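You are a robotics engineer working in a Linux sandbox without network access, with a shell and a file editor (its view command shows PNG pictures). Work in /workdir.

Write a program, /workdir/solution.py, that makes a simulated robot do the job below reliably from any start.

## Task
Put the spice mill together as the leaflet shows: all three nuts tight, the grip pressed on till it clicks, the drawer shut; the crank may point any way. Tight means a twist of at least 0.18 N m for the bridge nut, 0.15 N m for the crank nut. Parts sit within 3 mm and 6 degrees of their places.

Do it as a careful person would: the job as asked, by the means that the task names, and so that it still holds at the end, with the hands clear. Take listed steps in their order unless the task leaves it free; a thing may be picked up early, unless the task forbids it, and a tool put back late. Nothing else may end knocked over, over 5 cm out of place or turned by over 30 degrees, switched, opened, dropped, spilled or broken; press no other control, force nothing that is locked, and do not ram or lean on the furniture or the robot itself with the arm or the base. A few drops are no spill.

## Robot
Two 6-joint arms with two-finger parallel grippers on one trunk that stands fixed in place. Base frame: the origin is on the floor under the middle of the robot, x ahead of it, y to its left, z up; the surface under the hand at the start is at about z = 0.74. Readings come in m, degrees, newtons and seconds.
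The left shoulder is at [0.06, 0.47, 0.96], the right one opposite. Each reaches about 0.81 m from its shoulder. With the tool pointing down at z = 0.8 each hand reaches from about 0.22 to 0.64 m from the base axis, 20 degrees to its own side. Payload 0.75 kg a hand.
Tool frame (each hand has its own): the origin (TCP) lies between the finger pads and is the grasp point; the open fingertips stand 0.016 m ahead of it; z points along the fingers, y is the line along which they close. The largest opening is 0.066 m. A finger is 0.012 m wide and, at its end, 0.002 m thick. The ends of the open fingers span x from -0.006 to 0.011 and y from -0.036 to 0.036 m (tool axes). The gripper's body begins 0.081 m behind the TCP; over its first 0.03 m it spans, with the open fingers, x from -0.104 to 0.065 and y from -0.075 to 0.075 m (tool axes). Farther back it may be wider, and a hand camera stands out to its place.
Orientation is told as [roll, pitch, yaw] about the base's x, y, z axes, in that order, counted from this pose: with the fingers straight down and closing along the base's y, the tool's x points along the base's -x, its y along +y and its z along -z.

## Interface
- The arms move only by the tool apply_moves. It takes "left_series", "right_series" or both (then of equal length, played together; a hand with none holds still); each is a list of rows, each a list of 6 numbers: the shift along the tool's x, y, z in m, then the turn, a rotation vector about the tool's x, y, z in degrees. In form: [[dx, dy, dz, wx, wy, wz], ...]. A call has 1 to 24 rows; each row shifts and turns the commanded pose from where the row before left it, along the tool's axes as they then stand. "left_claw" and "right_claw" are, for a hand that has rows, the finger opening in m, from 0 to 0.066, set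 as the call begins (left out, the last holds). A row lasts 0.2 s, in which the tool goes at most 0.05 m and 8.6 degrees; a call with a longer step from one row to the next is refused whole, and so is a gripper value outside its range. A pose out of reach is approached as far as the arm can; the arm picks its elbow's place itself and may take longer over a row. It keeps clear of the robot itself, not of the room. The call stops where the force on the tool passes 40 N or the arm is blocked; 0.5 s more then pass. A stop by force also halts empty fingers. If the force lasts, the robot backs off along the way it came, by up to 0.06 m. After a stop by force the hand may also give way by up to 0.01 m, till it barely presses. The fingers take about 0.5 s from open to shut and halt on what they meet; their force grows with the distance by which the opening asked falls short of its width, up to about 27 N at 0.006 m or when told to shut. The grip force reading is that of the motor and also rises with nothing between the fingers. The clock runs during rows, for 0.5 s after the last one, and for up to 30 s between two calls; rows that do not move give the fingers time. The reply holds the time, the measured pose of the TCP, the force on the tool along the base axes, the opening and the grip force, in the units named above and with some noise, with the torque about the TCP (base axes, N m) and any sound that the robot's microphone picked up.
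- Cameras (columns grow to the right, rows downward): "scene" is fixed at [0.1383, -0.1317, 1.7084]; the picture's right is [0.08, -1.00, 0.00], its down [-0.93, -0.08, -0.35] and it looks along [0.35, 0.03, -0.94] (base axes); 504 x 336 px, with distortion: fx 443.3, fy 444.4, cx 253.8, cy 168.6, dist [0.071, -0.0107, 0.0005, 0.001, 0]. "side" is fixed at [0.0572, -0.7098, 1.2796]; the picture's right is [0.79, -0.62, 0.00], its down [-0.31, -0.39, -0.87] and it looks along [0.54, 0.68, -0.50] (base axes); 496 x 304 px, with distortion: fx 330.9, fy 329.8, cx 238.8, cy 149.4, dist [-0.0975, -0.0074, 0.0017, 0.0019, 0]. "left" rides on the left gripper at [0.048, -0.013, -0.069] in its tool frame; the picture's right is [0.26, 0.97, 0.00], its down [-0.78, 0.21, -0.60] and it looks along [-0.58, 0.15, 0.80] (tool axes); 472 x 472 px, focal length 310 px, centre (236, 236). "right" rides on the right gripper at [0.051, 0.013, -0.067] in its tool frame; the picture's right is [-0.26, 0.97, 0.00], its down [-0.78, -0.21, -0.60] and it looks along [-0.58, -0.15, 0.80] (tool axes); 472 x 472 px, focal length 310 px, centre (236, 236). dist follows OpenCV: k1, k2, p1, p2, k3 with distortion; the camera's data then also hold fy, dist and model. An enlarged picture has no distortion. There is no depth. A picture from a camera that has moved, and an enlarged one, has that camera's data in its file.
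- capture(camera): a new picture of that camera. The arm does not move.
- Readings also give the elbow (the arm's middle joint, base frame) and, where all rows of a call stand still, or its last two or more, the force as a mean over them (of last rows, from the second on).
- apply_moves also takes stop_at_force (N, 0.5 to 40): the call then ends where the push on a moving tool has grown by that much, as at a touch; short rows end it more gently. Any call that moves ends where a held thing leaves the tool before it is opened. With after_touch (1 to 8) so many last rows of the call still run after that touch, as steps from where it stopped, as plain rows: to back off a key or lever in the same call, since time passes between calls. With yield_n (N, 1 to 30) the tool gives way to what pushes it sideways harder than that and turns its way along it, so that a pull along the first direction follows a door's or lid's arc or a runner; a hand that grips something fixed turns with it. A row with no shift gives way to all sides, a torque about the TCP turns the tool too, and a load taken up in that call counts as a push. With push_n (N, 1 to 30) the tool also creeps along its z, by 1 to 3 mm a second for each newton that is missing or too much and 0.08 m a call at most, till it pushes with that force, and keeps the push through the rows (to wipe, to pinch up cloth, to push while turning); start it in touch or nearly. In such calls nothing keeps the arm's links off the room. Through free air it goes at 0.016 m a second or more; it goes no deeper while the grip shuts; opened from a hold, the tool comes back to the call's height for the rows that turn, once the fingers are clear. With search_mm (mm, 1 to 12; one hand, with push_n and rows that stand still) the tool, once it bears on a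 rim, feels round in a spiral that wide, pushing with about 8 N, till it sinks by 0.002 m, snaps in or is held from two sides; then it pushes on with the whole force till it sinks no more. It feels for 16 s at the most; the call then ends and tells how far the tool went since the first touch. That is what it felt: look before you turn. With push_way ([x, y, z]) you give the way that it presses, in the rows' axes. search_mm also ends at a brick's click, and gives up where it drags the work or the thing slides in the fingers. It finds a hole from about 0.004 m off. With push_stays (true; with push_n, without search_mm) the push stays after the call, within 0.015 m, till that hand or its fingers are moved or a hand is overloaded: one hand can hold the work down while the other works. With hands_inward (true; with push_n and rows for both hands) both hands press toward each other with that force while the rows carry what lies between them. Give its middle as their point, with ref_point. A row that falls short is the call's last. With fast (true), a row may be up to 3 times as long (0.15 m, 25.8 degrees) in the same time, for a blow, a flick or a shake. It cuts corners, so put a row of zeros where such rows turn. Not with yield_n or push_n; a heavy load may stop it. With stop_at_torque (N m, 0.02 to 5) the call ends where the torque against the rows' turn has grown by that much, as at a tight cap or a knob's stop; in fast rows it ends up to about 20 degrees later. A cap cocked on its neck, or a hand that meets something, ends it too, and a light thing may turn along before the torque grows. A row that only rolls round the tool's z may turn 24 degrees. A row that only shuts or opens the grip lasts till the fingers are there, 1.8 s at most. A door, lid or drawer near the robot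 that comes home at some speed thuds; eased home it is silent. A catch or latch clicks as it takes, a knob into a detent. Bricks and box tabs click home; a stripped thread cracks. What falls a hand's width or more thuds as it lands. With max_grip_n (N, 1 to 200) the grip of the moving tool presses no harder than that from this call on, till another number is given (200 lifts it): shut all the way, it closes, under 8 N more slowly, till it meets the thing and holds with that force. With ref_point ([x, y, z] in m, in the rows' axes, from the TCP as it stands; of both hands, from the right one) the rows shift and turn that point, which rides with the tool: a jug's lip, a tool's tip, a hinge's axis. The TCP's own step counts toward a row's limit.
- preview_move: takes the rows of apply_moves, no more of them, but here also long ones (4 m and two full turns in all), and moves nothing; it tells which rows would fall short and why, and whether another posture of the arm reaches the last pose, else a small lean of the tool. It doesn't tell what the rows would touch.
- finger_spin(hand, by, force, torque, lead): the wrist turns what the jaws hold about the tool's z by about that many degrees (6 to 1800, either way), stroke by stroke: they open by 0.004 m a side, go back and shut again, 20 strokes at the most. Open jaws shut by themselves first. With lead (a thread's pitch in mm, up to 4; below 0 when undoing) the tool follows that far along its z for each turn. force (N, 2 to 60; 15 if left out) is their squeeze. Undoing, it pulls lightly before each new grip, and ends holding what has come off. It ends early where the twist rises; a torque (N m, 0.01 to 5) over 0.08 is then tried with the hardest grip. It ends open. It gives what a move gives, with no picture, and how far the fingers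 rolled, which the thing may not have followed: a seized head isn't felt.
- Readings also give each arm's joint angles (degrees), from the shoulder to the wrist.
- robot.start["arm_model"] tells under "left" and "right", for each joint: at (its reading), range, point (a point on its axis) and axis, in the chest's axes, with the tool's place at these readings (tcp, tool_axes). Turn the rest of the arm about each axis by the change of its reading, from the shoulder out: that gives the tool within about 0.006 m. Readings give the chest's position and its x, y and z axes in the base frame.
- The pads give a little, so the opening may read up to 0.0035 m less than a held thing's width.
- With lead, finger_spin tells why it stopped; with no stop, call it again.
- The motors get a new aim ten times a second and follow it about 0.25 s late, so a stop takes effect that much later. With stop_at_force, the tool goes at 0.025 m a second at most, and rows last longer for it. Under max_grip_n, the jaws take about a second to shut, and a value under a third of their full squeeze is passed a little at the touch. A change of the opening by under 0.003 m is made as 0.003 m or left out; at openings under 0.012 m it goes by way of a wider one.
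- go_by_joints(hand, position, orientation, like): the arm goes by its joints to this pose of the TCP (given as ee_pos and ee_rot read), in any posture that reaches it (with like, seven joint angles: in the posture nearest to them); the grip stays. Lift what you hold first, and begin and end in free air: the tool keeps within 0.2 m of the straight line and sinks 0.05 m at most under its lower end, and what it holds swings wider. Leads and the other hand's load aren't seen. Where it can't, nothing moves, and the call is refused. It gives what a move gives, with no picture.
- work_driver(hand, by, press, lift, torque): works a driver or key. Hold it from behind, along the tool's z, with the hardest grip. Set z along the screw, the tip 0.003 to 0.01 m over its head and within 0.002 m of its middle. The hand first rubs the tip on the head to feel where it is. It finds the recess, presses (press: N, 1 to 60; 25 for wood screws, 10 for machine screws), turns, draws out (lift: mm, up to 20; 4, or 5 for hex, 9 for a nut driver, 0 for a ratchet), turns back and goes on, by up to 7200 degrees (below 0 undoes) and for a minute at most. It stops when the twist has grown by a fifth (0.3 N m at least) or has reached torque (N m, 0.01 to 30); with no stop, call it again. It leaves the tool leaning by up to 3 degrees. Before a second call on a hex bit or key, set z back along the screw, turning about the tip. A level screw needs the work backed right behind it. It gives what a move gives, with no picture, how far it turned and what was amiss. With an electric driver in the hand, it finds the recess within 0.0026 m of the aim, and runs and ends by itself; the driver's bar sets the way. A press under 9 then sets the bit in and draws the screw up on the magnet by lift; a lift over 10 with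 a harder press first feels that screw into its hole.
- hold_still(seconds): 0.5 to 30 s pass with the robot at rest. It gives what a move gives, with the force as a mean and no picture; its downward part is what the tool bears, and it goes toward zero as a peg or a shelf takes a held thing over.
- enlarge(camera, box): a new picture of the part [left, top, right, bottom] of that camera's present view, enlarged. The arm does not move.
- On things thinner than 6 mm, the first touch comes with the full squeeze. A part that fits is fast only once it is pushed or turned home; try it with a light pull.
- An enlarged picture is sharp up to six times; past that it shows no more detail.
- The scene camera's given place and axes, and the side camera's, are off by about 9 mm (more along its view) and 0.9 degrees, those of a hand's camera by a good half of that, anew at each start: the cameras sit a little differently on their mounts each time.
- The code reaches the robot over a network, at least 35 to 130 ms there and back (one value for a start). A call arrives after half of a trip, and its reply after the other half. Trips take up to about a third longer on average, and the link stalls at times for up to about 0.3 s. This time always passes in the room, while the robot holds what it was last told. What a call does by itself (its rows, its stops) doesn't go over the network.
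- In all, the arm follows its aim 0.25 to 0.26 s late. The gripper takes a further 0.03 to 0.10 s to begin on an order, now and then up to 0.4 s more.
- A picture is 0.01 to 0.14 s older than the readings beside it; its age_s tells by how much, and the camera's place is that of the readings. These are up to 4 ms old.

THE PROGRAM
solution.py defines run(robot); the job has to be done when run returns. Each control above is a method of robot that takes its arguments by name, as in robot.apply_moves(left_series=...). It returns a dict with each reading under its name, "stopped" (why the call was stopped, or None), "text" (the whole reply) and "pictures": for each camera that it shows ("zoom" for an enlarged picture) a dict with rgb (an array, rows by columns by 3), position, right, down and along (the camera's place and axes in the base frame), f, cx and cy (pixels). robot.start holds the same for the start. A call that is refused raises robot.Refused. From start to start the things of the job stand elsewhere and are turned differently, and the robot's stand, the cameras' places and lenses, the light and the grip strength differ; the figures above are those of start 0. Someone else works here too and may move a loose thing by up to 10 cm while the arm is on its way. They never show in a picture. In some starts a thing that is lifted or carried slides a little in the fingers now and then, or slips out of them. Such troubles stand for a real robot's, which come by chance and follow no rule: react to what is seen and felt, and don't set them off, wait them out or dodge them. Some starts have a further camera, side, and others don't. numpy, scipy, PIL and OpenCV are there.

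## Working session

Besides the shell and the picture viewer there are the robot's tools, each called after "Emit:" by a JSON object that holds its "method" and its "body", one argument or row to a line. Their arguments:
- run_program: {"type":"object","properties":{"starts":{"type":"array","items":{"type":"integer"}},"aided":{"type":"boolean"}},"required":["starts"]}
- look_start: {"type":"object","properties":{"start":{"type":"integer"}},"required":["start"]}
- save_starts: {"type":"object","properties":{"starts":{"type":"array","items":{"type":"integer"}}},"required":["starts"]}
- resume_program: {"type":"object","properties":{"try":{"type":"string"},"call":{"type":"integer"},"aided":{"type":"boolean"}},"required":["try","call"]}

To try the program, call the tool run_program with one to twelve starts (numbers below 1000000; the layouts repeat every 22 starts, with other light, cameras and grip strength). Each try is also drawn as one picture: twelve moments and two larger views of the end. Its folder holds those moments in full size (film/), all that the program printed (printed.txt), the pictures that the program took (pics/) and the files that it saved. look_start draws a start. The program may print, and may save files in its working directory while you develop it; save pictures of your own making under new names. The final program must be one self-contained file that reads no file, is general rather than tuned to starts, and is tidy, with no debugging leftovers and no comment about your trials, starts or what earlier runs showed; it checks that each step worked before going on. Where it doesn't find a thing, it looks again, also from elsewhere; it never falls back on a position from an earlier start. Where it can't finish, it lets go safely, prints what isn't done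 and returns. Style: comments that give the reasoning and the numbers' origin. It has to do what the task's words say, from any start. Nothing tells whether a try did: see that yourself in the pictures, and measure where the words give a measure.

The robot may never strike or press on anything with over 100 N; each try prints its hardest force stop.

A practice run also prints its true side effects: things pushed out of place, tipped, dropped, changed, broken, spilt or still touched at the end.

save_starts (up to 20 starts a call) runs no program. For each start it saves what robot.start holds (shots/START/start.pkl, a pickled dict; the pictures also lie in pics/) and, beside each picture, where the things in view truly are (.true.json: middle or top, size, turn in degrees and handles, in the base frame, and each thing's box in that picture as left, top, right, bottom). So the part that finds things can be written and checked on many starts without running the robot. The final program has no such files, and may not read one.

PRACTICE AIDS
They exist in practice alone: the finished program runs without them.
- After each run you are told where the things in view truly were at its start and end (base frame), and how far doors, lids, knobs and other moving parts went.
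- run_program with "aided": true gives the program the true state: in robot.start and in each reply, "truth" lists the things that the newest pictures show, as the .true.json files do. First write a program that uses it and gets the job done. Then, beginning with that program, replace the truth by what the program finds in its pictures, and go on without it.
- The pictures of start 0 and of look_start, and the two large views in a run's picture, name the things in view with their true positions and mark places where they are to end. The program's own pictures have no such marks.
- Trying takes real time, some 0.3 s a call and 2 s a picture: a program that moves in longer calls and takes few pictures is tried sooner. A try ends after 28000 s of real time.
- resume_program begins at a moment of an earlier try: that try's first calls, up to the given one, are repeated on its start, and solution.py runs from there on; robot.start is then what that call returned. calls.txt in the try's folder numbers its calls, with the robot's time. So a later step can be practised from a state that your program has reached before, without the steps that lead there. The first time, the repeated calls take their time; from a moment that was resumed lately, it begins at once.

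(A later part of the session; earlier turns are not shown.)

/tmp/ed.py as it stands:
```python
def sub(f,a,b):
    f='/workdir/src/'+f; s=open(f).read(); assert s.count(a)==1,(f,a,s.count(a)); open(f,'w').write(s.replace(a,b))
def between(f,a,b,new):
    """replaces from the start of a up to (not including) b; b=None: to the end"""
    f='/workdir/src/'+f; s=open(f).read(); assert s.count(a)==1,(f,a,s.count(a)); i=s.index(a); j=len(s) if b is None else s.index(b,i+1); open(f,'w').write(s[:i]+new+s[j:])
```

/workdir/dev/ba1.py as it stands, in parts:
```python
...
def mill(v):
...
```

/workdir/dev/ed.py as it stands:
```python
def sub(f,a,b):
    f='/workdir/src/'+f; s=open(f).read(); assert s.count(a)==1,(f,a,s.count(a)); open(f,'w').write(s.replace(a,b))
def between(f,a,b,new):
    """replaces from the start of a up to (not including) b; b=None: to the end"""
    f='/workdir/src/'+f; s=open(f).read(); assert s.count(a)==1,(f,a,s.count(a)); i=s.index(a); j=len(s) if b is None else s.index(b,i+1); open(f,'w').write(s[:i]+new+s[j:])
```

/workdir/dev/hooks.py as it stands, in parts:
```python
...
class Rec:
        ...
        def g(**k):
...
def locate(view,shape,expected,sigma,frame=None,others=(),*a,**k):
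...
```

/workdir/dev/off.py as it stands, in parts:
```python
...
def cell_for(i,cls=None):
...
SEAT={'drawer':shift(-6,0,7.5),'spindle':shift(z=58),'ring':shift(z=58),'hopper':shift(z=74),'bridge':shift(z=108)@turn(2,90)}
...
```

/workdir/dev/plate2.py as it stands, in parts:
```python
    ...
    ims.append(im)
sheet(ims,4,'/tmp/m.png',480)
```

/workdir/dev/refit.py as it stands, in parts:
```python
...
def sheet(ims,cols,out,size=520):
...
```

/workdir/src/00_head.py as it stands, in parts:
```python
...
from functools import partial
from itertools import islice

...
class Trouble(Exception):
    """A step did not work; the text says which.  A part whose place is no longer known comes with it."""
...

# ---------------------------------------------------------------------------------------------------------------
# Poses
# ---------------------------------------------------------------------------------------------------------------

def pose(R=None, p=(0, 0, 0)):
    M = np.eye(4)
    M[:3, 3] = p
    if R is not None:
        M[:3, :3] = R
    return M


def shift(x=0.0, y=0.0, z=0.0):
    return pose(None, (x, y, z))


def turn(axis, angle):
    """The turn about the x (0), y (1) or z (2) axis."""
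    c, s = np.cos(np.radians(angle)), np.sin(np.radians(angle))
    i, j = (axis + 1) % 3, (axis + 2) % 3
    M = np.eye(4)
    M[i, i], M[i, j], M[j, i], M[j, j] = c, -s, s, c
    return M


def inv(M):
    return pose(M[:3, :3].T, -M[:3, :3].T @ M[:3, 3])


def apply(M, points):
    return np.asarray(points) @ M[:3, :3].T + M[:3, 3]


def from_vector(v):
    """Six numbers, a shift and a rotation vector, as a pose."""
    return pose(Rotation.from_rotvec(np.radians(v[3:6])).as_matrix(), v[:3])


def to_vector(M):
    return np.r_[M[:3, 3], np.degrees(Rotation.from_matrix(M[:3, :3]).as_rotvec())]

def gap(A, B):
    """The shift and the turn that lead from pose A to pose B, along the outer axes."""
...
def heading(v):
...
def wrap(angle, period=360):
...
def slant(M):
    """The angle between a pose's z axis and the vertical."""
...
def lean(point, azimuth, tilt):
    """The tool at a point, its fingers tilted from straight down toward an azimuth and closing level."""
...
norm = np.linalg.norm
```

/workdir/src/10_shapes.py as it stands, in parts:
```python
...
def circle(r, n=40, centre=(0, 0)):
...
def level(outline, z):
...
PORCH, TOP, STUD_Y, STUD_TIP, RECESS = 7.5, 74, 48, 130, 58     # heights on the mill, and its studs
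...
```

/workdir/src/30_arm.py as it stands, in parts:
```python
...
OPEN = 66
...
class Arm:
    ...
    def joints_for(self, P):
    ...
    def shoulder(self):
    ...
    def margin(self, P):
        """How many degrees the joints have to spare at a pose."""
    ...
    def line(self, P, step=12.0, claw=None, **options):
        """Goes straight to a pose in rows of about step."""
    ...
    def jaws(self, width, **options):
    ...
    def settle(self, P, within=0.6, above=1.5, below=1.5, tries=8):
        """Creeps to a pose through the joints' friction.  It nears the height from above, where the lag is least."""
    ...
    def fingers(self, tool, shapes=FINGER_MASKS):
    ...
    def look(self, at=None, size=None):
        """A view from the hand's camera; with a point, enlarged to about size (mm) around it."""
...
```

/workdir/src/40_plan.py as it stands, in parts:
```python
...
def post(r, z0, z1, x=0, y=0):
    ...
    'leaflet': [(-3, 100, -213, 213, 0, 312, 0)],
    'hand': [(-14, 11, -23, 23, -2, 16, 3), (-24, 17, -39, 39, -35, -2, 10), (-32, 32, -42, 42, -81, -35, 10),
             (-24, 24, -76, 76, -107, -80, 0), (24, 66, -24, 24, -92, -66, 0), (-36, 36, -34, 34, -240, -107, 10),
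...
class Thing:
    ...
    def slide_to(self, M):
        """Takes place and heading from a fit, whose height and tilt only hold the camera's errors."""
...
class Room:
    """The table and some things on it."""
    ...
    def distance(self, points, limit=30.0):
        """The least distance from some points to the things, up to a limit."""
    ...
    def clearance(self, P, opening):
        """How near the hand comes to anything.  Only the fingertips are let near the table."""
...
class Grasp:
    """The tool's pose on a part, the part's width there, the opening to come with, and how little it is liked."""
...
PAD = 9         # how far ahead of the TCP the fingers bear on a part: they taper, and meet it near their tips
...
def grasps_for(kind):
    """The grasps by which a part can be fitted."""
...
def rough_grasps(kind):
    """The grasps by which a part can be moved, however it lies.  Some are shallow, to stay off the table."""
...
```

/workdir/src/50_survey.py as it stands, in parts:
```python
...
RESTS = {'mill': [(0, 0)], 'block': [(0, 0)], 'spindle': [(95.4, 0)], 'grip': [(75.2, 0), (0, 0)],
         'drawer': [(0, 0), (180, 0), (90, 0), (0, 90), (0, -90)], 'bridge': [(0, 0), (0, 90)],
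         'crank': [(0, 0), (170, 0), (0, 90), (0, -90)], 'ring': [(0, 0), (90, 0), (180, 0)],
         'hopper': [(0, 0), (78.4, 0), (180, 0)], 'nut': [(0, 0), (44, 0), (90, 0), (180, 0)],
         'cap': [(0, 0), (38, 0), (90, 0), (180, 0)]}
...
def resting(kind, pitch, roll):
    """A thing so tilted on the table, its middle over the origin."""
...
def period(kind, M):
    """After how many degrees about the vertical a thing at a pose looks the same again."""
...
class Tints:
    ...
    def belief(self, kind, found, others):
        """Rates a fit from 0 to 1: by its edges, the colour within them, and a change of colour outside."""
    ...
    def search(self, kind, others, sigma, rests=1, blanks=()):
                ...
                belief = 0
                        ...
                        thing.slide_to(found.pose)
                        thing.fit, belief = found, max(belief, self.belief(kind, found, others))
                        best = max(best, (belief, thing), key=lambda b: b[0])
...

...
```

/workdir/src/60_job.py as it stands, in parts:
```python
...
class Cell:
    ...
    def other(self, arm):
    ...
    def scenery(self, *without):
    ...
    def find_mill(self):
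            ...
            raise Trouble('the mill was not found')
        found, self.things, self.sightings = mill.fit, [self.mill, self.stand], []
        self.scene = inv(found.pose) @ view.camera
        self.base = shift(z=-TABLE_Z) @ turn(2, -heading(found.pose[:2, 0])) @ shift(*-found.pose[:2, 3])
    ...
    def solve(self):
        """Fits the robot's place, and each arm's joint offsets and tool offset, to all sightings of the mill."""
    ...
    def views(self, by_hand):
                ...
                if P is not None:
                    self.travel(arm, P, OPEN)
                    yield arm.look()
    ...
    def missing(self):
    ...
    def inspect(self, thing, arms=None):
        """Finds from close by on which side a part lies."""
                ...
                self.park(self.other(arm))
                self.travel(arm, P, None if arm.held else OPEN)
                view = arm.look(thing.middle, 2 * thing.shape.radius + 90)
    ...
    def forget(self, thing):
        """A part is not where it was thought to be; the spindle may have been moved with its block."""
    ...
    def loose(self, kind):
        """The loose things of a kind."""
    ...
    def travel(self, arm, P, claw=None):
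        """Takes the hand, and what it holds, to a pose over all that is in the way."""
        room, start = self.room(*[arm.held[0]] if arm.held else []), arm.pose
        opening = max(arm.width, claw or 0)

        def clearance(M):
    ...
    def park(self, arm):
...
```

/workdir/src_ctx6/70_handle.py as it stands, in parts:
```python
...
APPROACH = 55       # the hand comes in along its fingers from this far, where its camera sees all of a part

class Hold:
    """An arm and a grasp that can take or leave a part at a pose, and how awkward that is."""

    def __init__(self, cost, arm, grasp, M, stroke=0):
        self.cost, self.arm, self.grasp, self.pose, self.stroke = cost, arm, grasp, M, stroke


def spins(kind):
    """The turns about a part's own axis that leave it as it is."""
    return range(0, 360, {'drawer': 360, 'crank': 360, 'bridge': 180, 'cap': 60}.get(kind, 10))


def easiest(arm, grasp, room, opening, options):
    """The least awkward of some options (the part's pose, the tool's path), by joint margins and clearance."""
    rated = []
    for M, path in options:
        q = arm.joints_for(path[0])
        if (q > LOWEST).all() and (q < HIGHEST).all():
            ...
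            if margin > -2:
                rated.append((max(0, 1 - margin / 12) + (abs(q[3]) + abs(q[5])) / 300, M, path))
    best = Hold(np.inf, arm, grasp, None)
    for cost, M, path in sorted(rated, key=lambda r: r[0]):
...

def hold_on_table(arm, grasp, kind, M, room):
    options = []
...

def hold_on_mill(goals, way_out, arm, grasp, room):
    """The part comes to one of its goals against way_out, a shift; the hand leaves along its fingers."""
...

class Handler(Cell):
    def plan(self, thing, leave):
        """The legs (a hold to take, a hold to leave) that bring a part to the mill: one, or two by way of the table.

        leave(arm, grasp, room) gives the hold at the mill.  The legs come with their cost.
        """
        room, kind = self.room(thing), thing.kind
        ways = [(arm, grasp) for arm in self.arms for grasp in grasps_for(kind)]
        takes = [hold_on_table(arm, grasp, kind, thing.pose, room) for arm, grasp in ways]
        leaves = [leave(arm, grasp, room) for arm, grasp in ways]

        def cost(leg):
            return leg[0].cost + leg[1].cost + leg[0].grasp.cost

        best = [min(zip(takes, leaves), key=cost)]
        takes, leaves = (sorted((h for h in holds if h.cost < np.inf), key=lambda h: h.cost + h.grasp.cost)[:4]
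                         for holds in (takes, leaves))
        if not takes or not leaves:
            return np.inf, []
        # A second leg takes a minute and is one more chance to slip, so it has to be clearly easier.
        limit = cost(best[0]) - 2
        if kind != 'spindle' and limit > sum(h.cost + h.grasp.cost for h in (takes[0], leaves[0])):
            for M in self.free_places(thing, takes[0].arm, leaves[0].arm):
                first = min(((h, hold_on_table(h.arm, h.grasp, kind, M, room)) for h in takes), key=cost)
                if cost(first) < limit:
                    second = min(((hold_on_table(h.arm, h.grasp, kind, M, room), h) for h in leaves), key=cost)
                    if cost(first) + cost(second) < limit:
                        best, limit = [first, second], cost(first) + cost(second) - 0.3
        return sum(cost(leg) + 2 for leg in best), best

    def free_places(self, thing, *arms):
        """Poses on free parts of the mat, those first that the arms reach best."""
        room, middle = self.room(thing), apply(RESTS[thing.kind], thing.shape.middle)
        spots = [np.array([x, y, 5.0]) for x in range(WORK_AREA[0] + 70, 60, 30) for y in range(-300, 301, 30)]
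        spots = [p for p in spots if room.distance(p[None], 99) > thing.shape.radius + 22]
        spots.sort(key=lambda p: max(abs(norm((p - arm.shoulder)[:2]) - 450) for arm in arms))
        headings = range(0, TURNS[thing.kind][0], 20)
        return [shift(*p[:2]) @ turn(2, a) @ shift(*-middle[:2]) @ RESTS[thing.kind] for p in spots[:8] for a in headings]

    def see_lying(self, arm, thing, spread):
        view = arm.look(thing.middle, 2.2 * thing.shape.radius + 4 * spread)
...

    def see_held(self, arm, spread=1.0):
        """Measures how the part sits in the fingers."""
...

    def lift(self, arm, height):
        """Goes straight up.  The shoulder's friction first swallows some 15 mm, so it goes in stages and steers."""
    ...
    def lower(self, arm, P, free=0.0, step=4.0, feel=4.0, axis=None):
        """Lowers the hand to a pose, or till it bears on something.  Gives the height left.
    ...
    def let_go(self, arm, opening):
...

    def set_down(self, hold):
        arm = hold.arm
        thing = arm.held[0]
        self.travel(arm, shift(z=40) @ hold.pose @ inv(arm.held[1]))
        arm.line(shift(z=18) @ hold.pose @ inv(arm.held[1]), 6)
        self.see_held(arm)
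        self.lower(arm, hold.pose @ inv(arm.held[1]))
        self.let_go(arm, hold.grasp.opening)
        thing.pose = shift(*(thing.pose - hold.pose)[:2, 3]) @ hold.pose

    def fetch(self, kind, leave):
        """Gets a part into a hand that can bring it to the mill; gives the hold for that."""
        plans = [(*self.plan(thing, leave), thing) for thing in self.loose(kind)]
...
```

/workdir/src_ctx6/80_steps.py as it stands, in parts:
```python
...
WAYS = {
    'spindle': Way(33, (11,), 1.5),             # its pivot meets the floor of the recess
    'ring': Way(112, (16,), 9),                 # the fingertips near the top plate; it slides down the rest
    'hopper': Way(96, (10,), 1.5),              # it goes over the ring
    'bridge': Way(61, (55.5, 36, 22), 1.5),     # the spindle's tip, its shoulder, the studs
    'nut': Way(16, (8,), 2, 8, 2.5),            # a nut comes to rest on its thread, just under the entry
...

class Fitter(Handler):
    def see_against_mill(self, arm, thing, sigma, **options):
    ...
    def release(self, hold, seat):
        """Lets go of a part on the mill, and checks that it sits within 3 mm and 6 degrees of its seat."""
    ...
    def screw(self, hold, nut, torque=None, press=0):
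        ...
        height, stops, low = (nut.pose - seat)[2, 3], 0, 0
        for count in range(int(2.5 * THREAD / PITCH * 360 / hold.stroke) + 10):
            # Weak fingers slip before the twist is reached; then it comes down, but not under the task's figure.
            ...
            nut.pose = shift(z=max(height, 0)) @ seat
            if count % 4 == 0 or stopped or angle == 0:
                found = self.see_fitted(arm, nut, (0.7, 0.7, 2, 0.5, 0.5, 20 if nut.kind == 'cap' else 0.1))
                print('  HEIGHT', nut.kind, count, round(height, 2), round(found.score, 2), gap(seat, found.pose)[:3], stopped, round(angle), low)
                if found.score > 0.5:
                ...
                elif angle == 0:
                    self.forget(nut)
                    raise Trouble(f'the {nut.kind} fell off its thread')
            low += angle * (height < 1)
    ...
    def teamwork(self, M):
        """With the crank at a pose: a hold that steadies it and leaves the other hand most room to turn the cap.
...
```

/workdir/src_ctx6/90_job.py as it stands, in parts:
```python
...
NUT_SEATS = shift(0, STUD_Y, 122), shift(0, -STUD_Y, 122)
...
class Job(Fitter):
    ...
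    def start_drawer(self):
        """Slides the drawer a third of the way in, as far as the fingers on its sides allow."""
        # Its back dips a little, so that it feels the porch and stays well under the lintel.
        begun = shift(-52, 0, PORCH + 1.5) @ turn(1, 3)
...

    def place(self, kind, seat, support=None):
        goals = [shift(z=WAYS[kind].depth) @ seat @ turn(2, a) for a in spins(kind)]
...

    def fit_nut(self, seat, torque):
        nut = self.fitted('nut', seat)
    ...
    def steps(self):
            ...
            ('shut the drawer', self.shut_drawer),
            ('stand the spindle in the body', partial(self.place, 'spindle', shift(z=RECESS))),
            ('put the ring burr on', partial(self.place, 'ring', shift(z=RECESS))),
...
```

```bash
cd /workdir/dev; python - <<'E'
from ed import *
sub('50_survey.py',"thing.fit, belief = found, max(belief, self.belief(kind, found, others))","belief = max(belief, self.belief(kind, found, others))")
sub('60_job.py',"""        found, self.things, self.sightings = mill.fit, [self.mill, self.stand], []
""","""        self.things, self.sightings = [self.mill, self.stand], []
        found = locate(view, mill.shape, mill.pose, (8, 8, 8, 0.5, 0.5, 6), reach=8)
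""")
between('70_handle.py','class Hold:','def spins','''class Hold:
    """An arm and a grasp that can take or leave a part at a pose, and how awkward that is."""

    def __init__(self, cost, arm, grasp, M, stroke=0):
        self.cost, self.arm, self.grasp, self.pose, self.stroke = cost, arm, grasp, M, stroke


def effort(*holds):
    """How awkward some holds with one grasp are together."""
    return holds[0].grasp.cost + sum(hold.cost for hold in holds)


def feasible(holds):
    return sorted((hold for hold in holds if hold.cost < np.inf), key=effort)


''')
between('70_handle.py','def hold_on_table','def hold_on_mill','''def hold_on_table(arm, grasp, kind, M, room, roll=0.3):
    """The jaws close about level: roll is the sine of their greatest slope."""
    options = []
    for spin in spins(kind):
        P = M @ turn(2, spin) @ grasp.pose
        if abs(P[2, 1]) < roll and P[2, 2] < -0.3:
            options.append((M @ turn(2, spin), [P, P @ shift(z=-18), P @ shift(z=-APPROACH), shift(z=25) @ P]))
    return easiest(arm, grasp, room, grasp.opening, options)


''')
sub('70_handle.py','''                rated.append((max(0, 1 - margin / 12) + (abs(q[3]) + abs(q[5])) / 300, M, path))
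''','''                slope = abs(path[0][2, 1])
                rated.append((max(0, 1 - margin / 12) + (abs(q[3]) + abs(q[5])) / 300 + 2 * slope, M, path))
''')
between('70_handle.py','class Handler','    def see_held','''class Handler(Cell):
    def takes(self, kind, M, room, grasps):
        return (hold_on_table(arm, grasp, kind, M, room) for grasp in grasps for arm in self.arms)

    def plan(self, thing, leave):
        """The legs (a hold to take, a hold to leave) that bring a part to the mill: one, or two by way of the table.

        leave(arm, grasp, room) gives the hold at the mill.  The legs come with their cost.
        """
        room, kind = self.room(thing), thing.kind
        takes = list(self.takes(kind, thing.pose, room, grasps_for(kind)))
        leaves = [leave(take.arm, take.grasp, room) for take in takes]
        direct = min(zip(takes, leaves), key=lambda leg: effort(*leg))
        best, takes, leaves = [direct], feasible(takes)[:4], feasible(leaves)[:5]
        if not leaves:
            raise Trouble(f'no hand can bring the {kind} to its place')
        # A second leg takes a minute and is one more chance to slip, so it has to be clearly easier.
        limit = effort(*direct) - (9 if kind == 'spindle' else 2)
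        takes = takes or feasible(self.takes(kind, thing.pose, room, rough_grasps(kind)))[:6]
        if takes and limit > effort(takes[0]) + effort(leaves[0]):
            for M in self.free_places(thing, RESTS[kind][0], takes[0].arm, leaves[0].arm):
                first = min(((h, hold_on_table(h.arm, h.grasp, kind, M, room)) for h in takes),
                            key=lambda leg: effort(*leg))
                if effort(*first) + effort(leaves[0]) < limit:
                    second = min(((hold_on_table(h.arm, h.grasp, kind, M, room), h) for h in leaves),
                                 key=lambda leg: effort(*leg))
                    if effort(*first) + effort(*second) < limit:
                        best, limit = [first, second], effort(*first) + effort(*second) - 0.3
        return sum(effort(*leg) + 2 for leg in best), best

    def lane(self):
        """What the drawer and the hand that brings it pass through."""
        return [Thing('lane', np.eye(4))] if any(t.kind == 'drawer' and t.loose for t in self.things) else []

    def free_places(self, thing, tilts, *arms, spots=8):
        """Poses of a tilted part on free patches of the mat; first those that are roomy and that the arms reach well."""
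        room, rest = self.room(thing, self.stand), resting(thing.kind, *tilts)
        room += Room(self.lane() if thing.kind != 'drawer' else [])
        rated = []
        for p in (np.array([x, y, 5.0]) for x in range(-290, 60, 25) for y in range(-325, 326, 25)):
            spare = room.distance(p[None], 99) - min(thing.shape.radius, 45)
            # The stand's plate overhangs the table's edge.
            if spare > 12 and apply(inv(self.stand.pose), p)[0] > 250 + thing.shape.radius:
                reach = max(abs(norm((p - arm.shoulder)[:2]) - 450) for arm in arms)
                rated.append((reach + 3 * max(45 - spare, 0), *p[:2]))
        poses = [shift(x, y) @ turn(2, a) @ rest for _, x, y in sorted(rated)[:spots]
                 for a in range(0, period(thing.kind, rest), 20)]
        return [M for M in poses if room.distance(apply(M, thing.shape.points)) > 12]

    def see_lying(self, arm, thing, spread):
        """Looks at a part on the table.  Gives its pose by this arm's reckoning, here and now."""
        view = arm.look(thing.middle, 2.2 * thing.shape.radius + 4 * spread)
        sigma = (spread, spread, 1.5, 0.5, 0.5, spread if period(thing.kind, thing.pose) > 1 else 0.1)
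        found = locate(view, thing.shape, thing.pose, sigma, others=self.scenery(thing))
        if found.score < 0.33:
            raise Trouble(f'the {thing.kind} is not where it was', thing)
        thing.slide_to(found.pose)
        return found.pose

''')
between('70_handle.py','    def see_held','    def lift(','''    def see_held(self, arm):
        """Measures how the part sits in the fingers."""
        thing, held = arm.held
        view = arm.look(apply(arm.pose @ held, thing.shape.middle), 2.3 * thing.shape.radius)
        pads, others = arm.pose @ shift(z=PAD), self.scenery(thing)
        # Between the pads it can slide, and turn about the line along which they close, far more than otherwise.
        found = locate(view, thing.shape, arm.pose @ held, (2, 0.7, 2, 2, 5, 2), pads, others)
        if found.score < 0.45:
            guesses = [pads @ turn(1, a) @ inv(pads) @ arm.pose @ held for a in range(-36, 37, 6)]
            wider = locate(view, thing.shape, arm.pose @ held, (5, 1, 5, 2, 25, 2), pads, others, guesses, keep=3)
            found = wider if wider.score > found.score + 0.08 else found
        if found.score > 0.25:
            arm.held = thing, inv(arm.pose) @ found.pose

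    def pick(self, thing, hold):
        arm, grasp = hold.arm, hold.grasp
        self.park(self.other(arm))
        thing.pose = hold.pose
        self.travel(arm, shift(z=12) @ thing.pose @ grasp.pose @ shift(z=-APPROACH), OPEN)
        arm.line(thing.pose @ grasp.pose @ shift(z=-APPROACH))
        arm.line(self.see_lying(arm, thing, 6) @ grasp.pose @ shift(z=-28), 8)
        M = self.see_lying(arm, thing, 1.5)
        P = M @ grasp.pose
        arm.settle(P @ shift(z=-22), 1.2, 3, 5)
        arm.line(P @ shift(z=-9), 3, grasp.opening)
        arm.settle(P, 0.8, 1, 2)
        print('before', gap(P, arm.pose))
        if norm(gap(P, arm.pose)[:3]) > 5:
            raise Trouble(f'the hand did not get to the {thing.kind}', thing)
        arm.jaws(0, max_grip_n=200)
        print('width', arm.width, gap(P, arm.pose))
        if not max(grasp.width - 4.5, 0.5 * grasp.width) < arm.width < grasp.width + 3:
            raise Trouble(f'the fingers missed the {thing.kind}', thing)
        arm.held, arm.hold, self.begun = (thing, inv(arm.pose) @ M), hold, True
        self.lift(arm, 30)
        self.see_held(arm)

''')
between('70_handle.py','    def set_down',None,'''    def set_down(self, hold):
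        """Leaves the held part on the table.  One that can't be left in its first rest falls into some rest."""
        arm = hold.arm
        thing = arm.held[0]
        self.travel(arm, shift(z=40) @ hold.pose @ inv(arm.held[1]))
        arm.line(shift(z=18) @ hold.pose @ inv(arm.held[1]), 6)
        self.see_held(arm)
        self.lower(arm, hold.pose @ inv(arm.held[1]), feel=0)
        self.let_go(arm, hold.grasp.opening)
        thing.pose = shift(*(thing.pose - hold.pose)[:2, 3]) @ hold.pose
        thing.sure = abs(slant(hold.pose) - RESTS[thing.kind][0][0]) < 1
''')
sub('40_plan.py',"""    'hand': [""","""    'lane': [(-175, -84, -48, 48, 0, 40, 10)],
    'assembly': [post(34, TOP, 108), (-13, 13, -61, 61, 108, 138, 11), post(13, 108, 174)],
    'hand': [""")
open('/workdir/src/75_clear.py','w').write('''# ---------------------------------------------------------------------------------------------------------------
# Parts that are in the way, have fallen over, or lie where no hand can take them
# ---------------------------------------------------------------------------------------------------------------

SHOVE = 45          # the longest push between two looks: a pushed part soon veers off


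def pushed(thing, start, direction, radius):
    """The poses of a part, each 2 mm, as a round peg goes against it in a straight line.

    The part slides and turns as the table's friction, spread evenly under it, lets it; the peg slips along it
    where it would have to push more than 25 degrees off the edge's normal.
    """
    hull = cv2.convexHull(np.float32(apply(thing.pose, thing.shape.points)[:, :2]))[:, 0]
    edge = level(np.vstack([np.linspace(a, b, int(norm(b - a)) + 2)[1:] for a, b in zip(hull, np.roll(hull, 1, 0))]), 0)
    spread, M = 0.5 * ((edge - edge.mean(0)) ** 2).sum(1).mean(), np.eye(4)
    for step in count():
        peg, points = start + 2 * step * direction, apply(M, edge)
        contact, middle = points[norm(points - peg, axis=1).argmin()], points.mean(0)
        if norm(contact - peg) < radius:
            lever = np.cross((0, 0, 1), contact - middle)
            give, normal = np.eye(3) + np.outer(lever, lever) / spread, (contact - peg) / norm(contact - peg)
            slant_ = np.clip(wrap(heading(np.linalg.solve(give, direction)) - heading(normal)), -25, 25)
            force = apply(turn(2, slant_), normal)
            force *= (radius - norm(contact - peg)) / max(normal @ give @ force, 0.5)
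            M = shift(*middle + force) @ turn(2, np.degrees(lever @ force / spread)) @ shift(*-middle) @ M
        yield M @ thing.pose


class Porter(Handler):
    def within_reach(self, kind, M, room, limit=np.inf):
        return any(effort(hold) < limit for hold in self.takes(kind, M, room, rough_grasps(kind)))

    def leave_on_table(self, thing, takes):
        """One of some holds, and a hold that leaves the part on a free patch, as near to its first rest as can be."""
        kind, room = thing.kind, self.room(thing)
        for more in (0, 25, 40, 55, 70, 90):
            pitch = RESTS[kind][0][0]
            pitch = abs(pitch - more)
            sides = {(pitch, 0), (-pitch, 0), (0, pitch), (0, -pitch)} if len(spins(kind)) < 3 else [(pitch, 0)]
            legs = [(take, hold_on_table(take.arm, take.grasp, kind, M, room, 0.75 if more else 0.3))
                    for tilts in sides for M in self.free_places(thing, tilts, takes[0].arm, *self.arms, spots=4)
                    for take in takes]
            best = min(legs, key=lambda leg: effort(*leg), default=None)
            if best and effort(*best) < np.inf:
                return best

    def put_aside(self, thing):
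        """Moves a part to a free patch; tells whether there was a way to."""
        def awkward(take):
            # A hand tilts by some 55 degrees; a grasp farther than that from the part's top can't set it upright.
            return effort(take) + max(125 - slant(take.grasp.pose), 0) / 10 * (RESTS[thing.kind][0][0] == 0)

        takes = feasible(self.takes(thing.kind, thing.pose, self.room(thing), rough_grasps(thing.kind)))
        leg = takes and self.leave_on_table(thing, sorted(takes, key=awkward)[:5])
        if leg:
            self.carry(thing, *leg)
        return bool(leg)

    def carry(self, thing, take, leave):
        print('CARRY', thing.kind, take.arm.side, round(take.cost, 1), round(leave.cost, 1), to_vector(take.grasp.pose), to_vector(leave.pose))
        self.pick(thing, take)
        self.set_down(leave)

    def put_down(self, arm):
        """Empties a hand."""
        thing, held = arm.held
        grasp = Grasp(inv(held), arm.hold.grasp.width, arm.hold.grasp.opening, 0)
        leg = self.leave_on_table(thing, [Hold(0, arm, grasp, None)])
        if leg is None:
            raise Trouble(f'there is no place to put the {thing.kind} down')
        self.set_down(leg[1])

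    def plan_push(self, thing, goal_room, arms):
        """The shortest straight push after which a hand can take a part: a hold whose pose is where the peg
        begins, the shift that it makes, and the pose that the part should then have.

        The peg is the shut fingertips, or the spindle's cone, which reaches behind the mill and farther out.
        """
        raking = arms[0].held
        if raking:
            radius = 13.0 if apply(thing.pose, thing.shape.points)[:, 2].max() > 20 else 7.0
            styles = [shift(z=5) @ turn(1, -a) @ shift(z=11) @ inv(raking[1]) for a in (0, 12, 24)]
            styles = [turn(2, -heading(M[:2, 2])) @ M for M in styles]
            styles = [shift(z=5) @ turn(1, -a) @ shift(z=-5) @ styles[0] for a in (0, 12, 24)]
        else:
            radius, styles = 5.0, [lean((0, 0, 7), 0, tilt) @ shift(z=-16) for tilt in (10, 25, 40, 50, 57)]
        room = self.room(thing, *[raking[0]] if raking else [])
        outline, middle = apply(thing.pose, thing.shape.points) * (1, 1, 0), thing.middle * (1, 1, 0)
        options = []
        for angle in range(0, 360, 15):
            along, across = turn(2, angle)[:3, :2].T
            half = abs((outline - middle) @ across).max()
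            for aside in (0, -0.75 * half, 0.75 * half) if half > 25 else (0,):
                start = middle + aside * across
                while Room([thing]).distance(start[None] + (0, 0, 8), 99) < radius + 9:
                    start = start - 2 * along
                hold = self.hold_for_pushing(thing, start, along * (SHOVE + 9), radius, styles, room, arms)
                poses = list(islice(pushed(thing, start, along, radius), 0 if hold.cost == np.inf else 90))
                for length in (24, 38, 54, 80, 110, 140, 176) if poses else ():
                    if any(room.distance(apply(M, thing.shape.points)) < 1 for M in poses[8:length // 2:4]):
                        break
                    shove = min(length, SHOVE + 9)
                    options.append((length + 25 * hold.cost, hold, along * shove, poses[shove // 2], poses[length // 2]))
        for _, *push, end in sorted(options, key=lambda option: option[0]):
            if any(effort(hold) < 3 for hold in self.takes(thing.kind, end, goal_room, grasps_for(thing.kind))):
                return push

    def hold_for_pushing(self, thing, start, way, radius, styles, room, arms):
        pegs = np.array([start + way * k + (0, 0, z) for k in (0, 0.5, 1) for z in (12, 40)])
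        holds = [Hold(np.inf, None, None, None)]
        for arm in arms if room.distance(pegs) > radius + 3 else ():
            tools = [shift(*start) @ turn(2, heading(start - arm.shoulder) + aside) @ style
                     for style in styles for aside in (0, -15, 15, -35, 35)]
            options = [(P, [P, shift(*way) @ P, shift(*way / 2) @ P, shift(z=35) @ P]) for P in tools
                       if arm.margin(P) > 0 and Room([thing]).clearance(P, arm.width if arm.held else 0) > 2.5]
            holds.append(easiest(arm, None, room, arm.width if arm.held else 0, options))
        return min(holds, key=lambda hold: hold.cost)

    def nudge(self, thing, goal_room, arms):
        """Pushes a part toward a place where a hand can take it; tells whether there was a way to."""
        push = self.plan_push(thing, goal_room, arms)
        if push:
            self.shove(thing, *push)
        return bool(push)

    def shove(self, thing, hold, way, expected):
        arm, before = hold.arm, thing.middle
        print('SHOVE', thing.kind, arm.side, round(hold.cost, 1), to_vector(hold.pose), way, to_vector(expected))
        self.park(self.other(arm))
        self.travel(arm, shift(z=45) @ hold.pose, None if arm.held else OPEN)
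        arm.line(shift(z=35) @ hold.pose, 6)
        P = shift(*apply(self.see_lying(arm, thing, 4), thing.shape.middle) - before) @ hold.pose
        if not arm.held:
            arm.jaws(0)
        self.lower(arm, P, feel=0, step=6)
        # Where the shoulder has to rise on the way, its friction is taken up first, or the peg would drag.
        for _ in range(6 if (arm.joints_for(shift(*way) @ P) - arm.joints)[1] < -0.3 else 0):
            if (arm.pose - P)[2, 3] < 2:
                arm.line(shift(z=3.5) @ arm.pose, 3)
        for share in np.linspace(0, 1, int(norm(way) / 5) + 1)[1:]:
            arm.line(shift(*way * share) @ P, 2.5)
            print('    shove', gap(shift(*way * share) @ P, arm.pose), arm.force)
            if norm(gap(shift(*way * share) @ P, arm.pose)[:2]) > 8:
                break
        arm.line(shift(*-6 * way / norm(way)) @ arm.pose, 3)
        self.lift(arm, 35)
        thing.pose, self.begun = expected, True
        self.inspect(thing, [arm])

    def free(self, thing):
        """Does one thing that makes a part easier to take: moves it, moves a neighbour, or pushes it."""
        neighbours = [t for t in self.things if t.loose and t is not thing and t.kind not in ('block', 'spindle')
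                      and norm(t.middle - thing.middle) < 160]
        if not (self.put_aside(thing)
                or any(self.within_reach(thing.kind, thing.pose, self.room(thing, t)) and self.put_aside(t)
                       for t in neighbours)
                or self.nudge(thing, self.room(thing), self.arms)):
            raise Trouble(f'no hand can get at the {thing.kind}', thing)

    def fetch(self, kind, leave):
        """Gets a part into a hand that can bring it to the mill; gives the hold for that."""
        for arm in self.arms:
            if arm.held:
                thing, old = arm.held[0], arm.hold
                # After a failure the same grasp gets one more try, as the part now sits in it.
                if thing.kind == kind and old.retries:
                    hold = leave(arm, old.grasp, self.room(thing))
                    old.retries -= 1
                    if hold.cost < np.inf:
                        return hold
                self.put_down(arm)
        for _ in range(8):
            plans = [(*self.plan(thing, leave), thing) for thing in self.loose(kind)]
            cost, legs, thing = min(plans, key=lambda plan: plan[0])
            if cost < np.inf:
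                break
            self.free(thing)
        else:
            raise Trouble(f'no way was found to bring the {kind} to the mill')
        print('PLAN', thing.kind, *[f'{a.arm.side} {a.cost:.1f} {b.cost:.1f} {a.grasp.pose[:3, 3]} {180 - slant(a.grasp.pose):.0f} {to_vector(b.pose)}' for a, b in legs])
        take, hold = legs[-1]
        if len(legs) > 1:
            self.carry(thing, *legs[0])
            take.pose = shift(*(thing.pose - legs[0][1].pose)[:2, 3]) @ take.pose
        self.pick(thing, take)
        return hold
''')
sub('00_head.py',"from itertools import islice","from itertools import count, islice")
sub('70_handle.py',"= cost, arm, grasp, M, stroke\n","= cost, arm, grasp, M, stroke\n        self.retries = 1\n")
sub('80_steps.py',"class Fitter(Handler)","class Fitter(Porter)")
sub('80_steps.py',"for count in range(int(2.5","for n in range(int(2.5")
sub('80_steps.py',"if count % 4 == 0","if n % 4 == 0")
sub('80_steps.py',"nut.kind, count,","nut.kind, n,")
sub('80_steps.py',"""                    self.forget(nut)
                    raise Trouble(f'the {nut.kind} fell off its thread')""","""                    raise Trouble(f'the {nut.kind} fell off its thread', nut)""")
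E
sed -n 1,200p ../src/75_clear.py | grep -n "styles" 
```

```text
83:            styles = [shift(z=5) @ turn(1, -a) @ shift(z=11) @ inv(raking[1]) for a in (0, 12, 24)]
84:            styles = [turn(2, -heading(M[:2, 2])) @ M for M in styles]
85:            styles = [shift(z=5) @ turn(1, -a) @ shift(z=-5) @ styles[0] for a in (0, 12, 24)]
87:            radius, styles = 5.0, [lean((0, 0, 7), 0, tilt) @ shift(z=-16) for tilt in (10, 25, 40, 50, 57)]
98:                hold = self.hold_for_pushing(thing, start, along * (SHOVE + 9), radius, styles, room, arms)
109:    def hold_for_pushing(self, thing, start, way, radius, styles, room, arms):
114:                     for style in styles for aside in (0, -15, 15, -35, 35)]
```

```bash
cd /workdir/dev; python - <<'E'
from ed import *
between('75_clear.py',"            styles = [shift(z=5) @ turn(1, -a) @ shift(z=11)","        else:\n","""            upright = shift(z=11) @ inv(raking[1])
            styles = [shift(z=5) @ turn(1, -a) @ turn(2, -heading(upright[:2, 2])) @ upright for a in (0, 12, 24)]
""")
sub('60_job.py',"""        opening = max(arm.width, claw or 0)
""","""        claw = None if arm.held else claw
        opening = max(arm.width, claw or 0)
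""")
sub('60_job.py',"self.travel(arm, P, None if arm.held else OPEN)","self.travel(arm, P, OPEN)")
sub('75_clear.py',"hold.pose, None if arm.held else OPEN)","hold.pose, OPEN)")
sub('75_clear.py','''    def fetch(self, kind, leave):
        """Gets a part into a hand that can bring it to the mill; gives the hold for that."""
''','''    def movable(self):
        """The parts that may be put elsewhere for the time being."""
        return [t for t in self.things if t.loose and t.kind not in ('block', 'spindle')]

    def stranded(self):
        """The parts that no hand could take once the mill is built up."""
        room = Room([t for t in self.things if not t.loose or t.kind == 'block'] + [Thing('assembly', np.eye(4))])
        return [t for t in self.movable() if not self.within_reach(t.kind, t.pose, room)]

    def bring_near(self, arms):
        """Moves or pushes the stranded parts, as far as there is a way to."""
        for thing in self.stranded():
            for _ in range(7):
                room = self.room(thing, *self.loose('spindle')) + Room([Thing('assembly', np.eye(4))])
                if not ((arms[0].held is None and self.put_aside(thing)) or self.nudge(thing, room, arms)):
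                    break
                if thing not in self.stranded():
                    break

    def fetch(self, kind, leave):
        """Gets a part into a hand that can bring it to the mill; gives the hold for that."""
''')
sub('75_clear.py',"""[t for t in self.things if t.loose and t is not thing and t.kind not in ('block', 'spindle')
                      and norm(t.middle - thing.middle) < 160]""","""[t for t in self.movable() if t is not thing and norm(t.middle - thing.middle) < 160]""")
sub('90_job.py','''        # Its back dips a little, so''','''        for thing in self.movable():
            if thing.kind != 'drawer' and Room(self.lane()).distance(apply(thing.pose, thing.shape.points)) < 0:
                self.put_aside(thing) or self.free(thing)
        # Its back dips a little, so''')
between('90_job.py','    def place(','    def fit_nut','''    def fetch_for(self, kind, seat, liking=lambda grasp: 0):
        """Fetches a part that goes straight down onto its seat."""
        way = WAYS[kind]

        def leave(arm, grasp, room):
            hold = hold_on_mill([shift(z=way.depth) @ seat @ turn(2, a) for a in spins(kind)],
                                (0, 0, way.rise - way.depth), arm, grasp, room)
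            hold.cost -= liking(grasp)
            return hold

        hold = self.fetch(kind, leave)
        hold.pose = shift(z=-way.depth) @ hold.pose
        return hold

    def place(self, kind, seat):
        hold = self.fetch_for(kind, seat)
        self.insert(hold, self.mill)
        self.release(hold, hold.pose)

    def fit_spindle(self):
        """Before it goes in, the spindle also serves to draw out what no hand can get at."""
        if self.missing():
            self.survey()
        if not any(arm.held for arm in self.arms):
            self.bring_near(self.arms)
        # It reaches farthest when it is held high up by a hand that leans far.
        rake = bool(self.stranded())
        hold = self.fetch_for('spindle', shift(z=RECESS), lambda g: rake * (g.pose[2, 3] - slant(g.pose)) / 8)
        self.bring_near([hold.arm])
        self.insert(hold, self.mill)
        self.release(hold, hold.pose)

''')
sub('90_job.py',"partial(self.place, 'spindle', shift(z=RECESS))","self.fit_spindle")
E
cat > pl0.py <<'E'
from off import *
import io,contextlib,time
class Stop(Exception): pass
class Dry(Job):
    def travel(s,*a,**k): raise Stop()
    def park(s,arm): raise Stop()
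    def insert(s,*a): raise Stop()
    def inspect(s,t,*a): t.sure=True
    def survey(s,*a): pass
    def pick(s,thing,hold):
        thing.pose=hold.pose; hold.arm.held=thing,inv(hold.grasp.pose); hold.arm.hold=hold; hold.arm.width=hold.grasp.width
        s.line+=f' {thing.kind[:3]}:{hold.arm.side[0].upper()}{180-slant(hold.grasp.pose):.0f}:{hold.cost:.1f}'
    def set_down(s,hold):
        t=hold.arm.held[0]; t.pose=hold.pose; hold.arm.held=None; s.line+=f'>({t.middle[0]:.0f},{t.middle[1]:.0f})'
        if abs(slant(hold.pose)-RESTS[t.kind][0][0])>1:
            s.line+=f'~{slant(hold.pose):.0f}'; r=min(RESTS[t.kind],key=lambda r:abs(slant(resting(t.kind,*r))-slant(hold.pose))); t.pose=shift(*t.middle[:2])@turn(2,heading(hold.pose[:2,1])-90)@resting(t.kind,*r)
    def shove(s,t,hold,way,exp):
        s.line+=f' PUSH {t.kind}{hold.arm.side[0].upper()}{180-slant(hold.pose):.0f}:{hold.cost:.1f}({t.middle[0]:.0f},{t.middle[1]:.0f})'; t.pose=exp; s.line+=f'>({t.middle[0]:.0f},{t.middle[1]:.0f})'
    def fetch(s,kind,leave):
        s.h=h=super().fetch(kind,leave); s.line+=f',{h.cost:.1f}'+(f'/{h.stroke}' if h.stroke else ''); return h
def dry(i,prep=None,steps=range(1,13)):
    c=cell_for(i,Dry); c.line=f'{i:2d} '; t0=time.time(); nuts=list(NUT_SEATS)
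    if prep: prep(c)
    for n,(name,step) in enumerate(c.steps()):
        if n in (2,9) or n not in steps: continue
        try:
            with contextlib.redirect_stdout(io.StringIO()): step()
        except Trouble as e:
            c.line+=' XX '+str(e); kind=[0,'drawer',0,'spindle','ring','hopper','bridge','nut','nut',0,'crank','cap','grip'][n]; t=[t for t in c.things if t.kind==kind and t.loose][0]; h=None
        except Stop as e: h=c.h; t=h.arm.held[0]; h.arm.held=None
        t.loose=False; t.pose=nuts.pop(0) if t.kind=='nut' else CAP_SEAT if t.kind=='cap' else SEAT.get(t.kind) if t.kind in SEAT else h.pose if h else CRANK_SEAT@turn(2,165)
        if t.kind=='crank': c.team=h.team if h else c.teamwork(t.pose); c.line+=f'@{heading(t.pose[:2,0]):.0f}'
        c.line+='|'
    print(c.line,f'{time.time()-t0:.0f}s',flush=True)
if __name__=='__main__':
    from multiprocessing import Pool
    Pool(2).map(dry,list(map(int,sys.argv[1:])) or range(20),1)
E
cd ..; ./build.py dev; cd dev; timeout 560 python pl0.py 1 3 4 6 8 10 11 12 14 17 18 19
```

```text
multiprocessing.pool.RemoteTraceback: 
"""
Traceback (most recent call last):
  File "/workdir/dev/sol.py", line 2004, in fit_cap
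    self.steady(crank, self.team)
    ~~~~~~~~~~~^^^^^^^^^^^^^^^^^^
  File "/workdir/dev/sol.py", line 1822, in steady
    self.park(self.other(arm))
    ~~~~~~~~~^^^^^^^^^^^^^^^^^
  File "/workdir/dev/pl0.py", line 6, in park
    def park(s,arm): raise Stop()
                     ^^^^^^^^^^^^
Stop

During handling of the above exception, another exception occurred:

Traceback (most recent call last):
  File "/workdir/dev/pl0.py", line 27, in dry
    with contextlib.redirect_stdout(io.StringIO()): step()
                                                    ~~~~^^
  File "/workdir/dev/sol.py", line 2012, in fit_cap
    self.clear(turner)
    ~~~~~~~~~~^^^^^^^^
  File "/workdir/dev/sol.py", line 2061, in clear
    self.lift(arm, 30)
    ~~~~~~~~~^^^^^^^^^
  File "/workdir/dev/sol.py", line 1353, in lift
    arm.line(shift(z=height - left + 14) @ start, 4)
    ~~~~~~~~^^^^^^^^^^^^^^^^^^^^^^^^^^^^^^^^^^^^^^^^
  File "/workdir/dev/sol.py", line 502, in line
    return self.follow([moved(start, way * (i + 1) / n) for i in range(n)], claw, **options)
           ~~~~~~~~~~~^^^^^^^^^^^^^^^^^^^^^^^^^^^^^^^^^^^^^^^^^^^^^^^^^^^^^^^^^^^^^^^^^^^^^^
  File "/workdir/dev/sol.py", line 495, in follow
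    return self.play([forward(self.joints_for(P), self.side) for P in poses], claw, **options)
           ~~~~~~~~~^^^^^^^^^^^^^^^^^^^^^^^^^^^^^^^^^^^^^^^^^^^^^^^^^^^^^^^^^^^^^^^^^^^^^^^^^^
  File "/workdir/dev/sol.py", line 485, in play
    self.take(self.robot.apply_moves(**order))
              ^^^^^^^^^^^^^^^^^^^^^^
AttributeError: 'Fake' object has no attribute 'apply_moves'
"""

The above exception was the direct cause of the following exception:

Traceback (most recent call last):
  File "/workdir/dev/pl0.py", line 37, in <module>
    Pool(2).map(dry,list(map(int,sys.argv[1:])) or range(20),1)
    ~~~~~~~~~~~^^^^^^^^^^^^^^^^^^^^^^^^^^^^^^^^^^^^^^^^^^^^^^^^
AttributeError: 'Fake' object has no attribute 'apply_moves'
```

```bash
cd /workdir/dev; sed -i "s/    def insert(s,\*a): raise Stop()/    def insert(s,*a): raise Stop()\n    def clear(s,*a): raise Stop()/" pl0.py; export OMP_NUM_THREADS=1 OPENBLAS_NUM_THREADS=1; timeout 570 python pl0.py 1 3 4 6 8 10 11 12 14 17 18 19
```

```text
 3  rin:R20:0.0>(-265,100) dra:L30:0.5>(-165,50) dra:R20:0.4,0.2| spi:R30:0.0,0.1| rin:R30:0.4,1.0| hop:R14:0.8,0.9| bri:R30:0.9,1.8| nut:R52:1.7,4.6/36| nut:R20:0.2,1.0/102| cra:R38:0.8,0.7@150| cap:R30:0.4,0.9/108| gri:R40:0.3,0.0| 16s
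 4  dra:R30:0.5,0.9| PUSH bridgeR25:0.3(53,-180)>(49,-175) spi:L45:0.5,0.4| rin:L52:0.6,1.6| hop:L40:0.9,0.6| bri:R52:2.4,2.0| nut:R20:0.0>(-290,25) nut:L45:0.6,1.4/84| nut:R30:0.5,1.4/84| cra:L38:0.6,0.3@120| cap:R45:0.6,2.7/54| gri:R50:0.4,0.2| 18s
 1  dra:L20:0.5,0.3| spi:L52:0.6,5.8 PUSH bridgeL64:1.0(-251,-159)>(-244,-138) PUSH gripL64:1.4(76,-16)>(80,-56) PUSH gripL52:1.7(80,-56)>(66,-96)| rin:L20:0.3,0.8| hop:L14:0.6,0.8| bri:R45:1.6,1.2| nut:L20:0.0,0.4/138| nut:R30:0.6,0.7/120| cra:R36:1.3>(-165,50) cra:R20:0.0,0.3@-150| cap:L30:0.5,0.5/132| PUSH gripR40:0.8(66,-96)>(92,-103) gri:R60:2.6,0.5| 53s
 8  gri:R84:0.3>(-265,25) dra:R30:0.1,0.9| spi:L45:0.5,0.4| rin:L52:0.6,1.6| hop:L40:0.9,0.7| bri:R20:0.0>(-265,-100) bri:R52:1.7,2.1| nut:R20:0.3>(-190,25) nut:L45:0.6,1.4/84| nut:R38:0.6,1.1/96| cra:L38:0.6,0.3@120| cap:R45:0.6,2.7/54| gri:L40:0.4,0.0| 19s
10  rin:R20:0.0>(-265,50) dra:L10:0.0>(-165,25) dra:R30:0.4,0.9| PUSH bridgeR25:0.1(76,-211)>(73,-202) spi:L45:0.3,0.5| rin:R45:0.6,1.2| hop:L40:1.0,0.7| bri:R52:2.4,2.2| nut:L45:0.6,1.4/84| nut:R38:0.5,1.1/96| cra:R30:0.6,1.0@-120| cap:R30:0.4>(-290,25) cap:L45:0.6,3.2/48| gri:R70:0.4,0.6| 20s
 6  dra:L10:0.7,1.1| spi:L52:0.5,5.8 PUSH bridgeL64:0.7(-205,-167)>(-199,-160)| rin:L20:0.0,0.7| hop:L14:0.6,0.7| bri:R38:0.7,1.2| nut:L20:0.3,0.4/144| nut:R20:0.3,0.4/144| cra:R20:0.6,0.3@-165| cap:R10:0.1>(-140,-50) cap:L10:0.1,0.4/144| XX no hand can get at the grip| 61s
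12  dra:L20:0.4>(-215,25) dra:L20:0.5,0.3| spi:L52:0.6,5.8| rin:L30:0.6,0.9| hop:L17:0.8,0.8| bri:L30:0.2,1.3| nut:R20:0.0>(-215,-25) nut:L20:0.0,0.9/108| nut:R38:0.6,0.9/108| cra:L20:0.6,1.3@150| cap:R45:0.8,1.6/78| XX no hand can get at the grip| 31s
11  rin:R20:0.0>(-165,125) gri:R84:0.3>(-240,25) dra:L20:0.4>(-215,200) dra:R30:0.1,0.4| spi:R30:0.2,0.1| rin:R20:0.0,0.8| hop:L40:0.9,0.8| bri:R10:0.1>(-40,-300) bri:R30:0.5,1.1| nut:L45:0.6,1.4/84| nut:R20:0.4,0.7/120| cra:R30:0.6,0.3@165| cap:R30:0.4,0.7/120| gri:R60:0.0,0.6| 34s
14  dra:L20:0.5,0.3| spi:L52:0.6,5.8 PUSH gripL52:0.7(143,-69)>(107,-92) PUSH gripL52:1.4(107,-92)>(72,-112) PUSH gripL52:2.3(72,-112)>(71,-128)| rin:L20:0.0,0.8| hop:L14:0.6,0.8| bri:R45:1.1,1.3| nut:R20:0.3>(-165,-100) nut:L20:0.0,0.4/144| nut:R38:0.6,0.9/108| cra:L30:0.5,2.0@-120| cap:R20:0.5>(-165,-75) cap:L30:0.5,1.2/90| gri:R40:1.8,0.0| 39s
17  dra:L10:1.1,1.1| spi:L52:0.6,5.8 PUSH crankL52:0.6(-253,-137)>(-249,-119)| rin:L20:0.0,0.8| hop:L14:0.7,0.8| bri:R45:0.6,1.3| nut:L30:0.0,0.4/144| nut:R30:0.4,1.4/84| cra:R38:0.6,0.3@-150| cap:R20:0.5>(-165,-75) cap:L20:0.0,0.4/144| gri:R40:0.4,0.1| 37s
18  gri:R48:0.1>(-265,25) dra:L20:0.3>(-165,25) dra:R30:0.4,0.9| spi:L45:0.5,0.3| rin:L52:0.6,1.5| hop:L40:0.9,0.6| bri:R45:2.7,1.2| nut:R20:0.5>(-190,25) nut:L45:0.6,1.1/96| nut:R38:0.6,1.1/96| cra:R20:0.2>(-165,25) cra:L38:0.9,0.3@120| cap:R45:0.6,2.7/54| gri:R50:0.5,0.1| 22s
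19  dra:L10:1.2,1.1| spi:L20:0.0,0.0| rin:L10:0.3,0.5| hop:L14:0.5,0.7| bri:R20:1.5,0.9| nut:R20:0.0>(-140,-25) nut:L20:0.2,0.4/144| nut:R20:0.6,0.4/138| cra:R20:0.3,0.3@-165| cap:L30:0.7,1.2/90| gri:R40:0.3,0.2| 42s
```

```bash
cd /workdir/dev; cat > pl4.py <<'E'
from pl0 import *
np.set_printoptions(precision=0)
def show(c,out):
    im=np.full((700,1000,3),255,np.uint8)
    for t in c.things:
        if t.shape is None: continue
        P=apply(t.pose,t.shape.points)[:,:2]; u=np.c_[500-P[:,1],350-P[:,0]]
        cv2.polylines(im,[cv2.convexHull(np.int32(u))],True,(0,0,0),1); cv2.putText(im,t.kind[:4],tuple(np.int32(u.mean(0))),0,.4,(0,0,255))
    for a in c.arms:
        for r in (600,700,750): cv2.circle(im,(int(500-a.shoulder[1]),int(350-a.shoulder[0])),r,(255,200,200))
    x=int(350-apply(c.stand.pose,(203,0,0))[0]); cv2.line(im,(0,x),(1000,x),(255,0,0))
    return im
if __name__=='__main__':
  ims=[]
  for a in sys.argv[1:]:
    i,k=a.split(':'); c=cell_for(int(i)); ims.append(show(c,0))
    t=[t for t in c.things if t.kind==k][0]; room=Room([x for x in c.things if not x.loose or x.kind=='block']); print(a,t.middle,apply(inv(c.stand.pose),t.middle),'head',round(heading(t.pose[:2,2 if k=='grip' else 0])),[(round(norm((t.pose[:3,3]-arm.shoulder)[:2])),round(heading(t.pose[:3,3]-arm.shoulder))) for arm in c.arms])
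    rows=[]
    for arm in c.arms:
        for g in rough_grasps(k):
            for s in spins(k):
                P=t.pose@turn(2,s)@g.pose
                if abs(P[2,1])<.7 and P[2,2]<-.3:
                    path=[P,P@shift(z=-18),P@shift(z=-55),shift(z=25)@P]; m=min(arm.margin(x) for x in path)
                    if m>-15: cl=[room.clearance(x,g.opening) for x in path]; rows.append((min(m,min(cl)-2.5),arm.side,round(180-slant(P)),round(heading(P[:2,2])),round(P[2,1],2),g.width,g.pose[:3,3],arm.joints_for(P),round(m),np.array(cl)))
    for r in sorted(rows,key=lambda r:-r[0])[:5]: print('   ',*r[1:])
  sheet(ims,2,'/tmp/m.png')
E
python pl4.py 6:grip 12:grip
```

```text
6:grip [-225.  -32.   12.] [211.  -4. 752.] head -165 [(498, -70), (499, 71)]
    left 57 -165 0.0 27 [-10.   0.  13.] [-53.  62.  64. -51.  86. 131.] 5 [-1.  9. -0. -4.]
    left 57 -165 -0.0 27 [10. -0. 13.] [-53.  62.  64. -51.  86. 131.] 5 [-1.  9. -0. -4.]
    left 46 -177 -0.17 27 [-12.   0.  15.] [-57.  62.  57. -39.  88. 117.] 4 [ 3.  9. 16. -4.]
    left 46 -177 -0.17 27 [12. -0. 15.] [-57.  62.  57. -39.  88. 117.] 4 [ 3.  9. 16. -4.]
    right 46 -177 -0.17 27 [-12.   0.  15.] [  58.   63.   55.   36.   92. -147.] 2 [ 3.  9. 16. -4.]
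12:grip [97. -9. 12.] [631.  20. 752.] head -159 [(735, -37), (767, 40)]
    left 38 -59 -0.62 27 [13.  0. 26.] [-34.  77.  23. -21.  47. -57.] -10 [-16. -11.  -8. -10.]
    left 38 -59 -0.62 27 [-13.   0.  26.] [-34.  77.  23. -21.  47. -57.] -10 [-16. -11.  -8. -10.]
    left 38 -59 0.62 27 [13. -0. 26.] [-34.  77.  23. -21.  47. 123.] -10 [-16. -11.  -8. -11.]
    left 38 -59 0.62 27 [-13.   0.  26.] [-34.  77.  23. -21.  47. 123.] -10 [-16. -11.  -8. -11.]
    right 45 45 -0.48 27 [-8.  0. 33.] [  40.   75.   29.    8.   30. -148.] -8 [-16. -10.  -5.  -3.]
```

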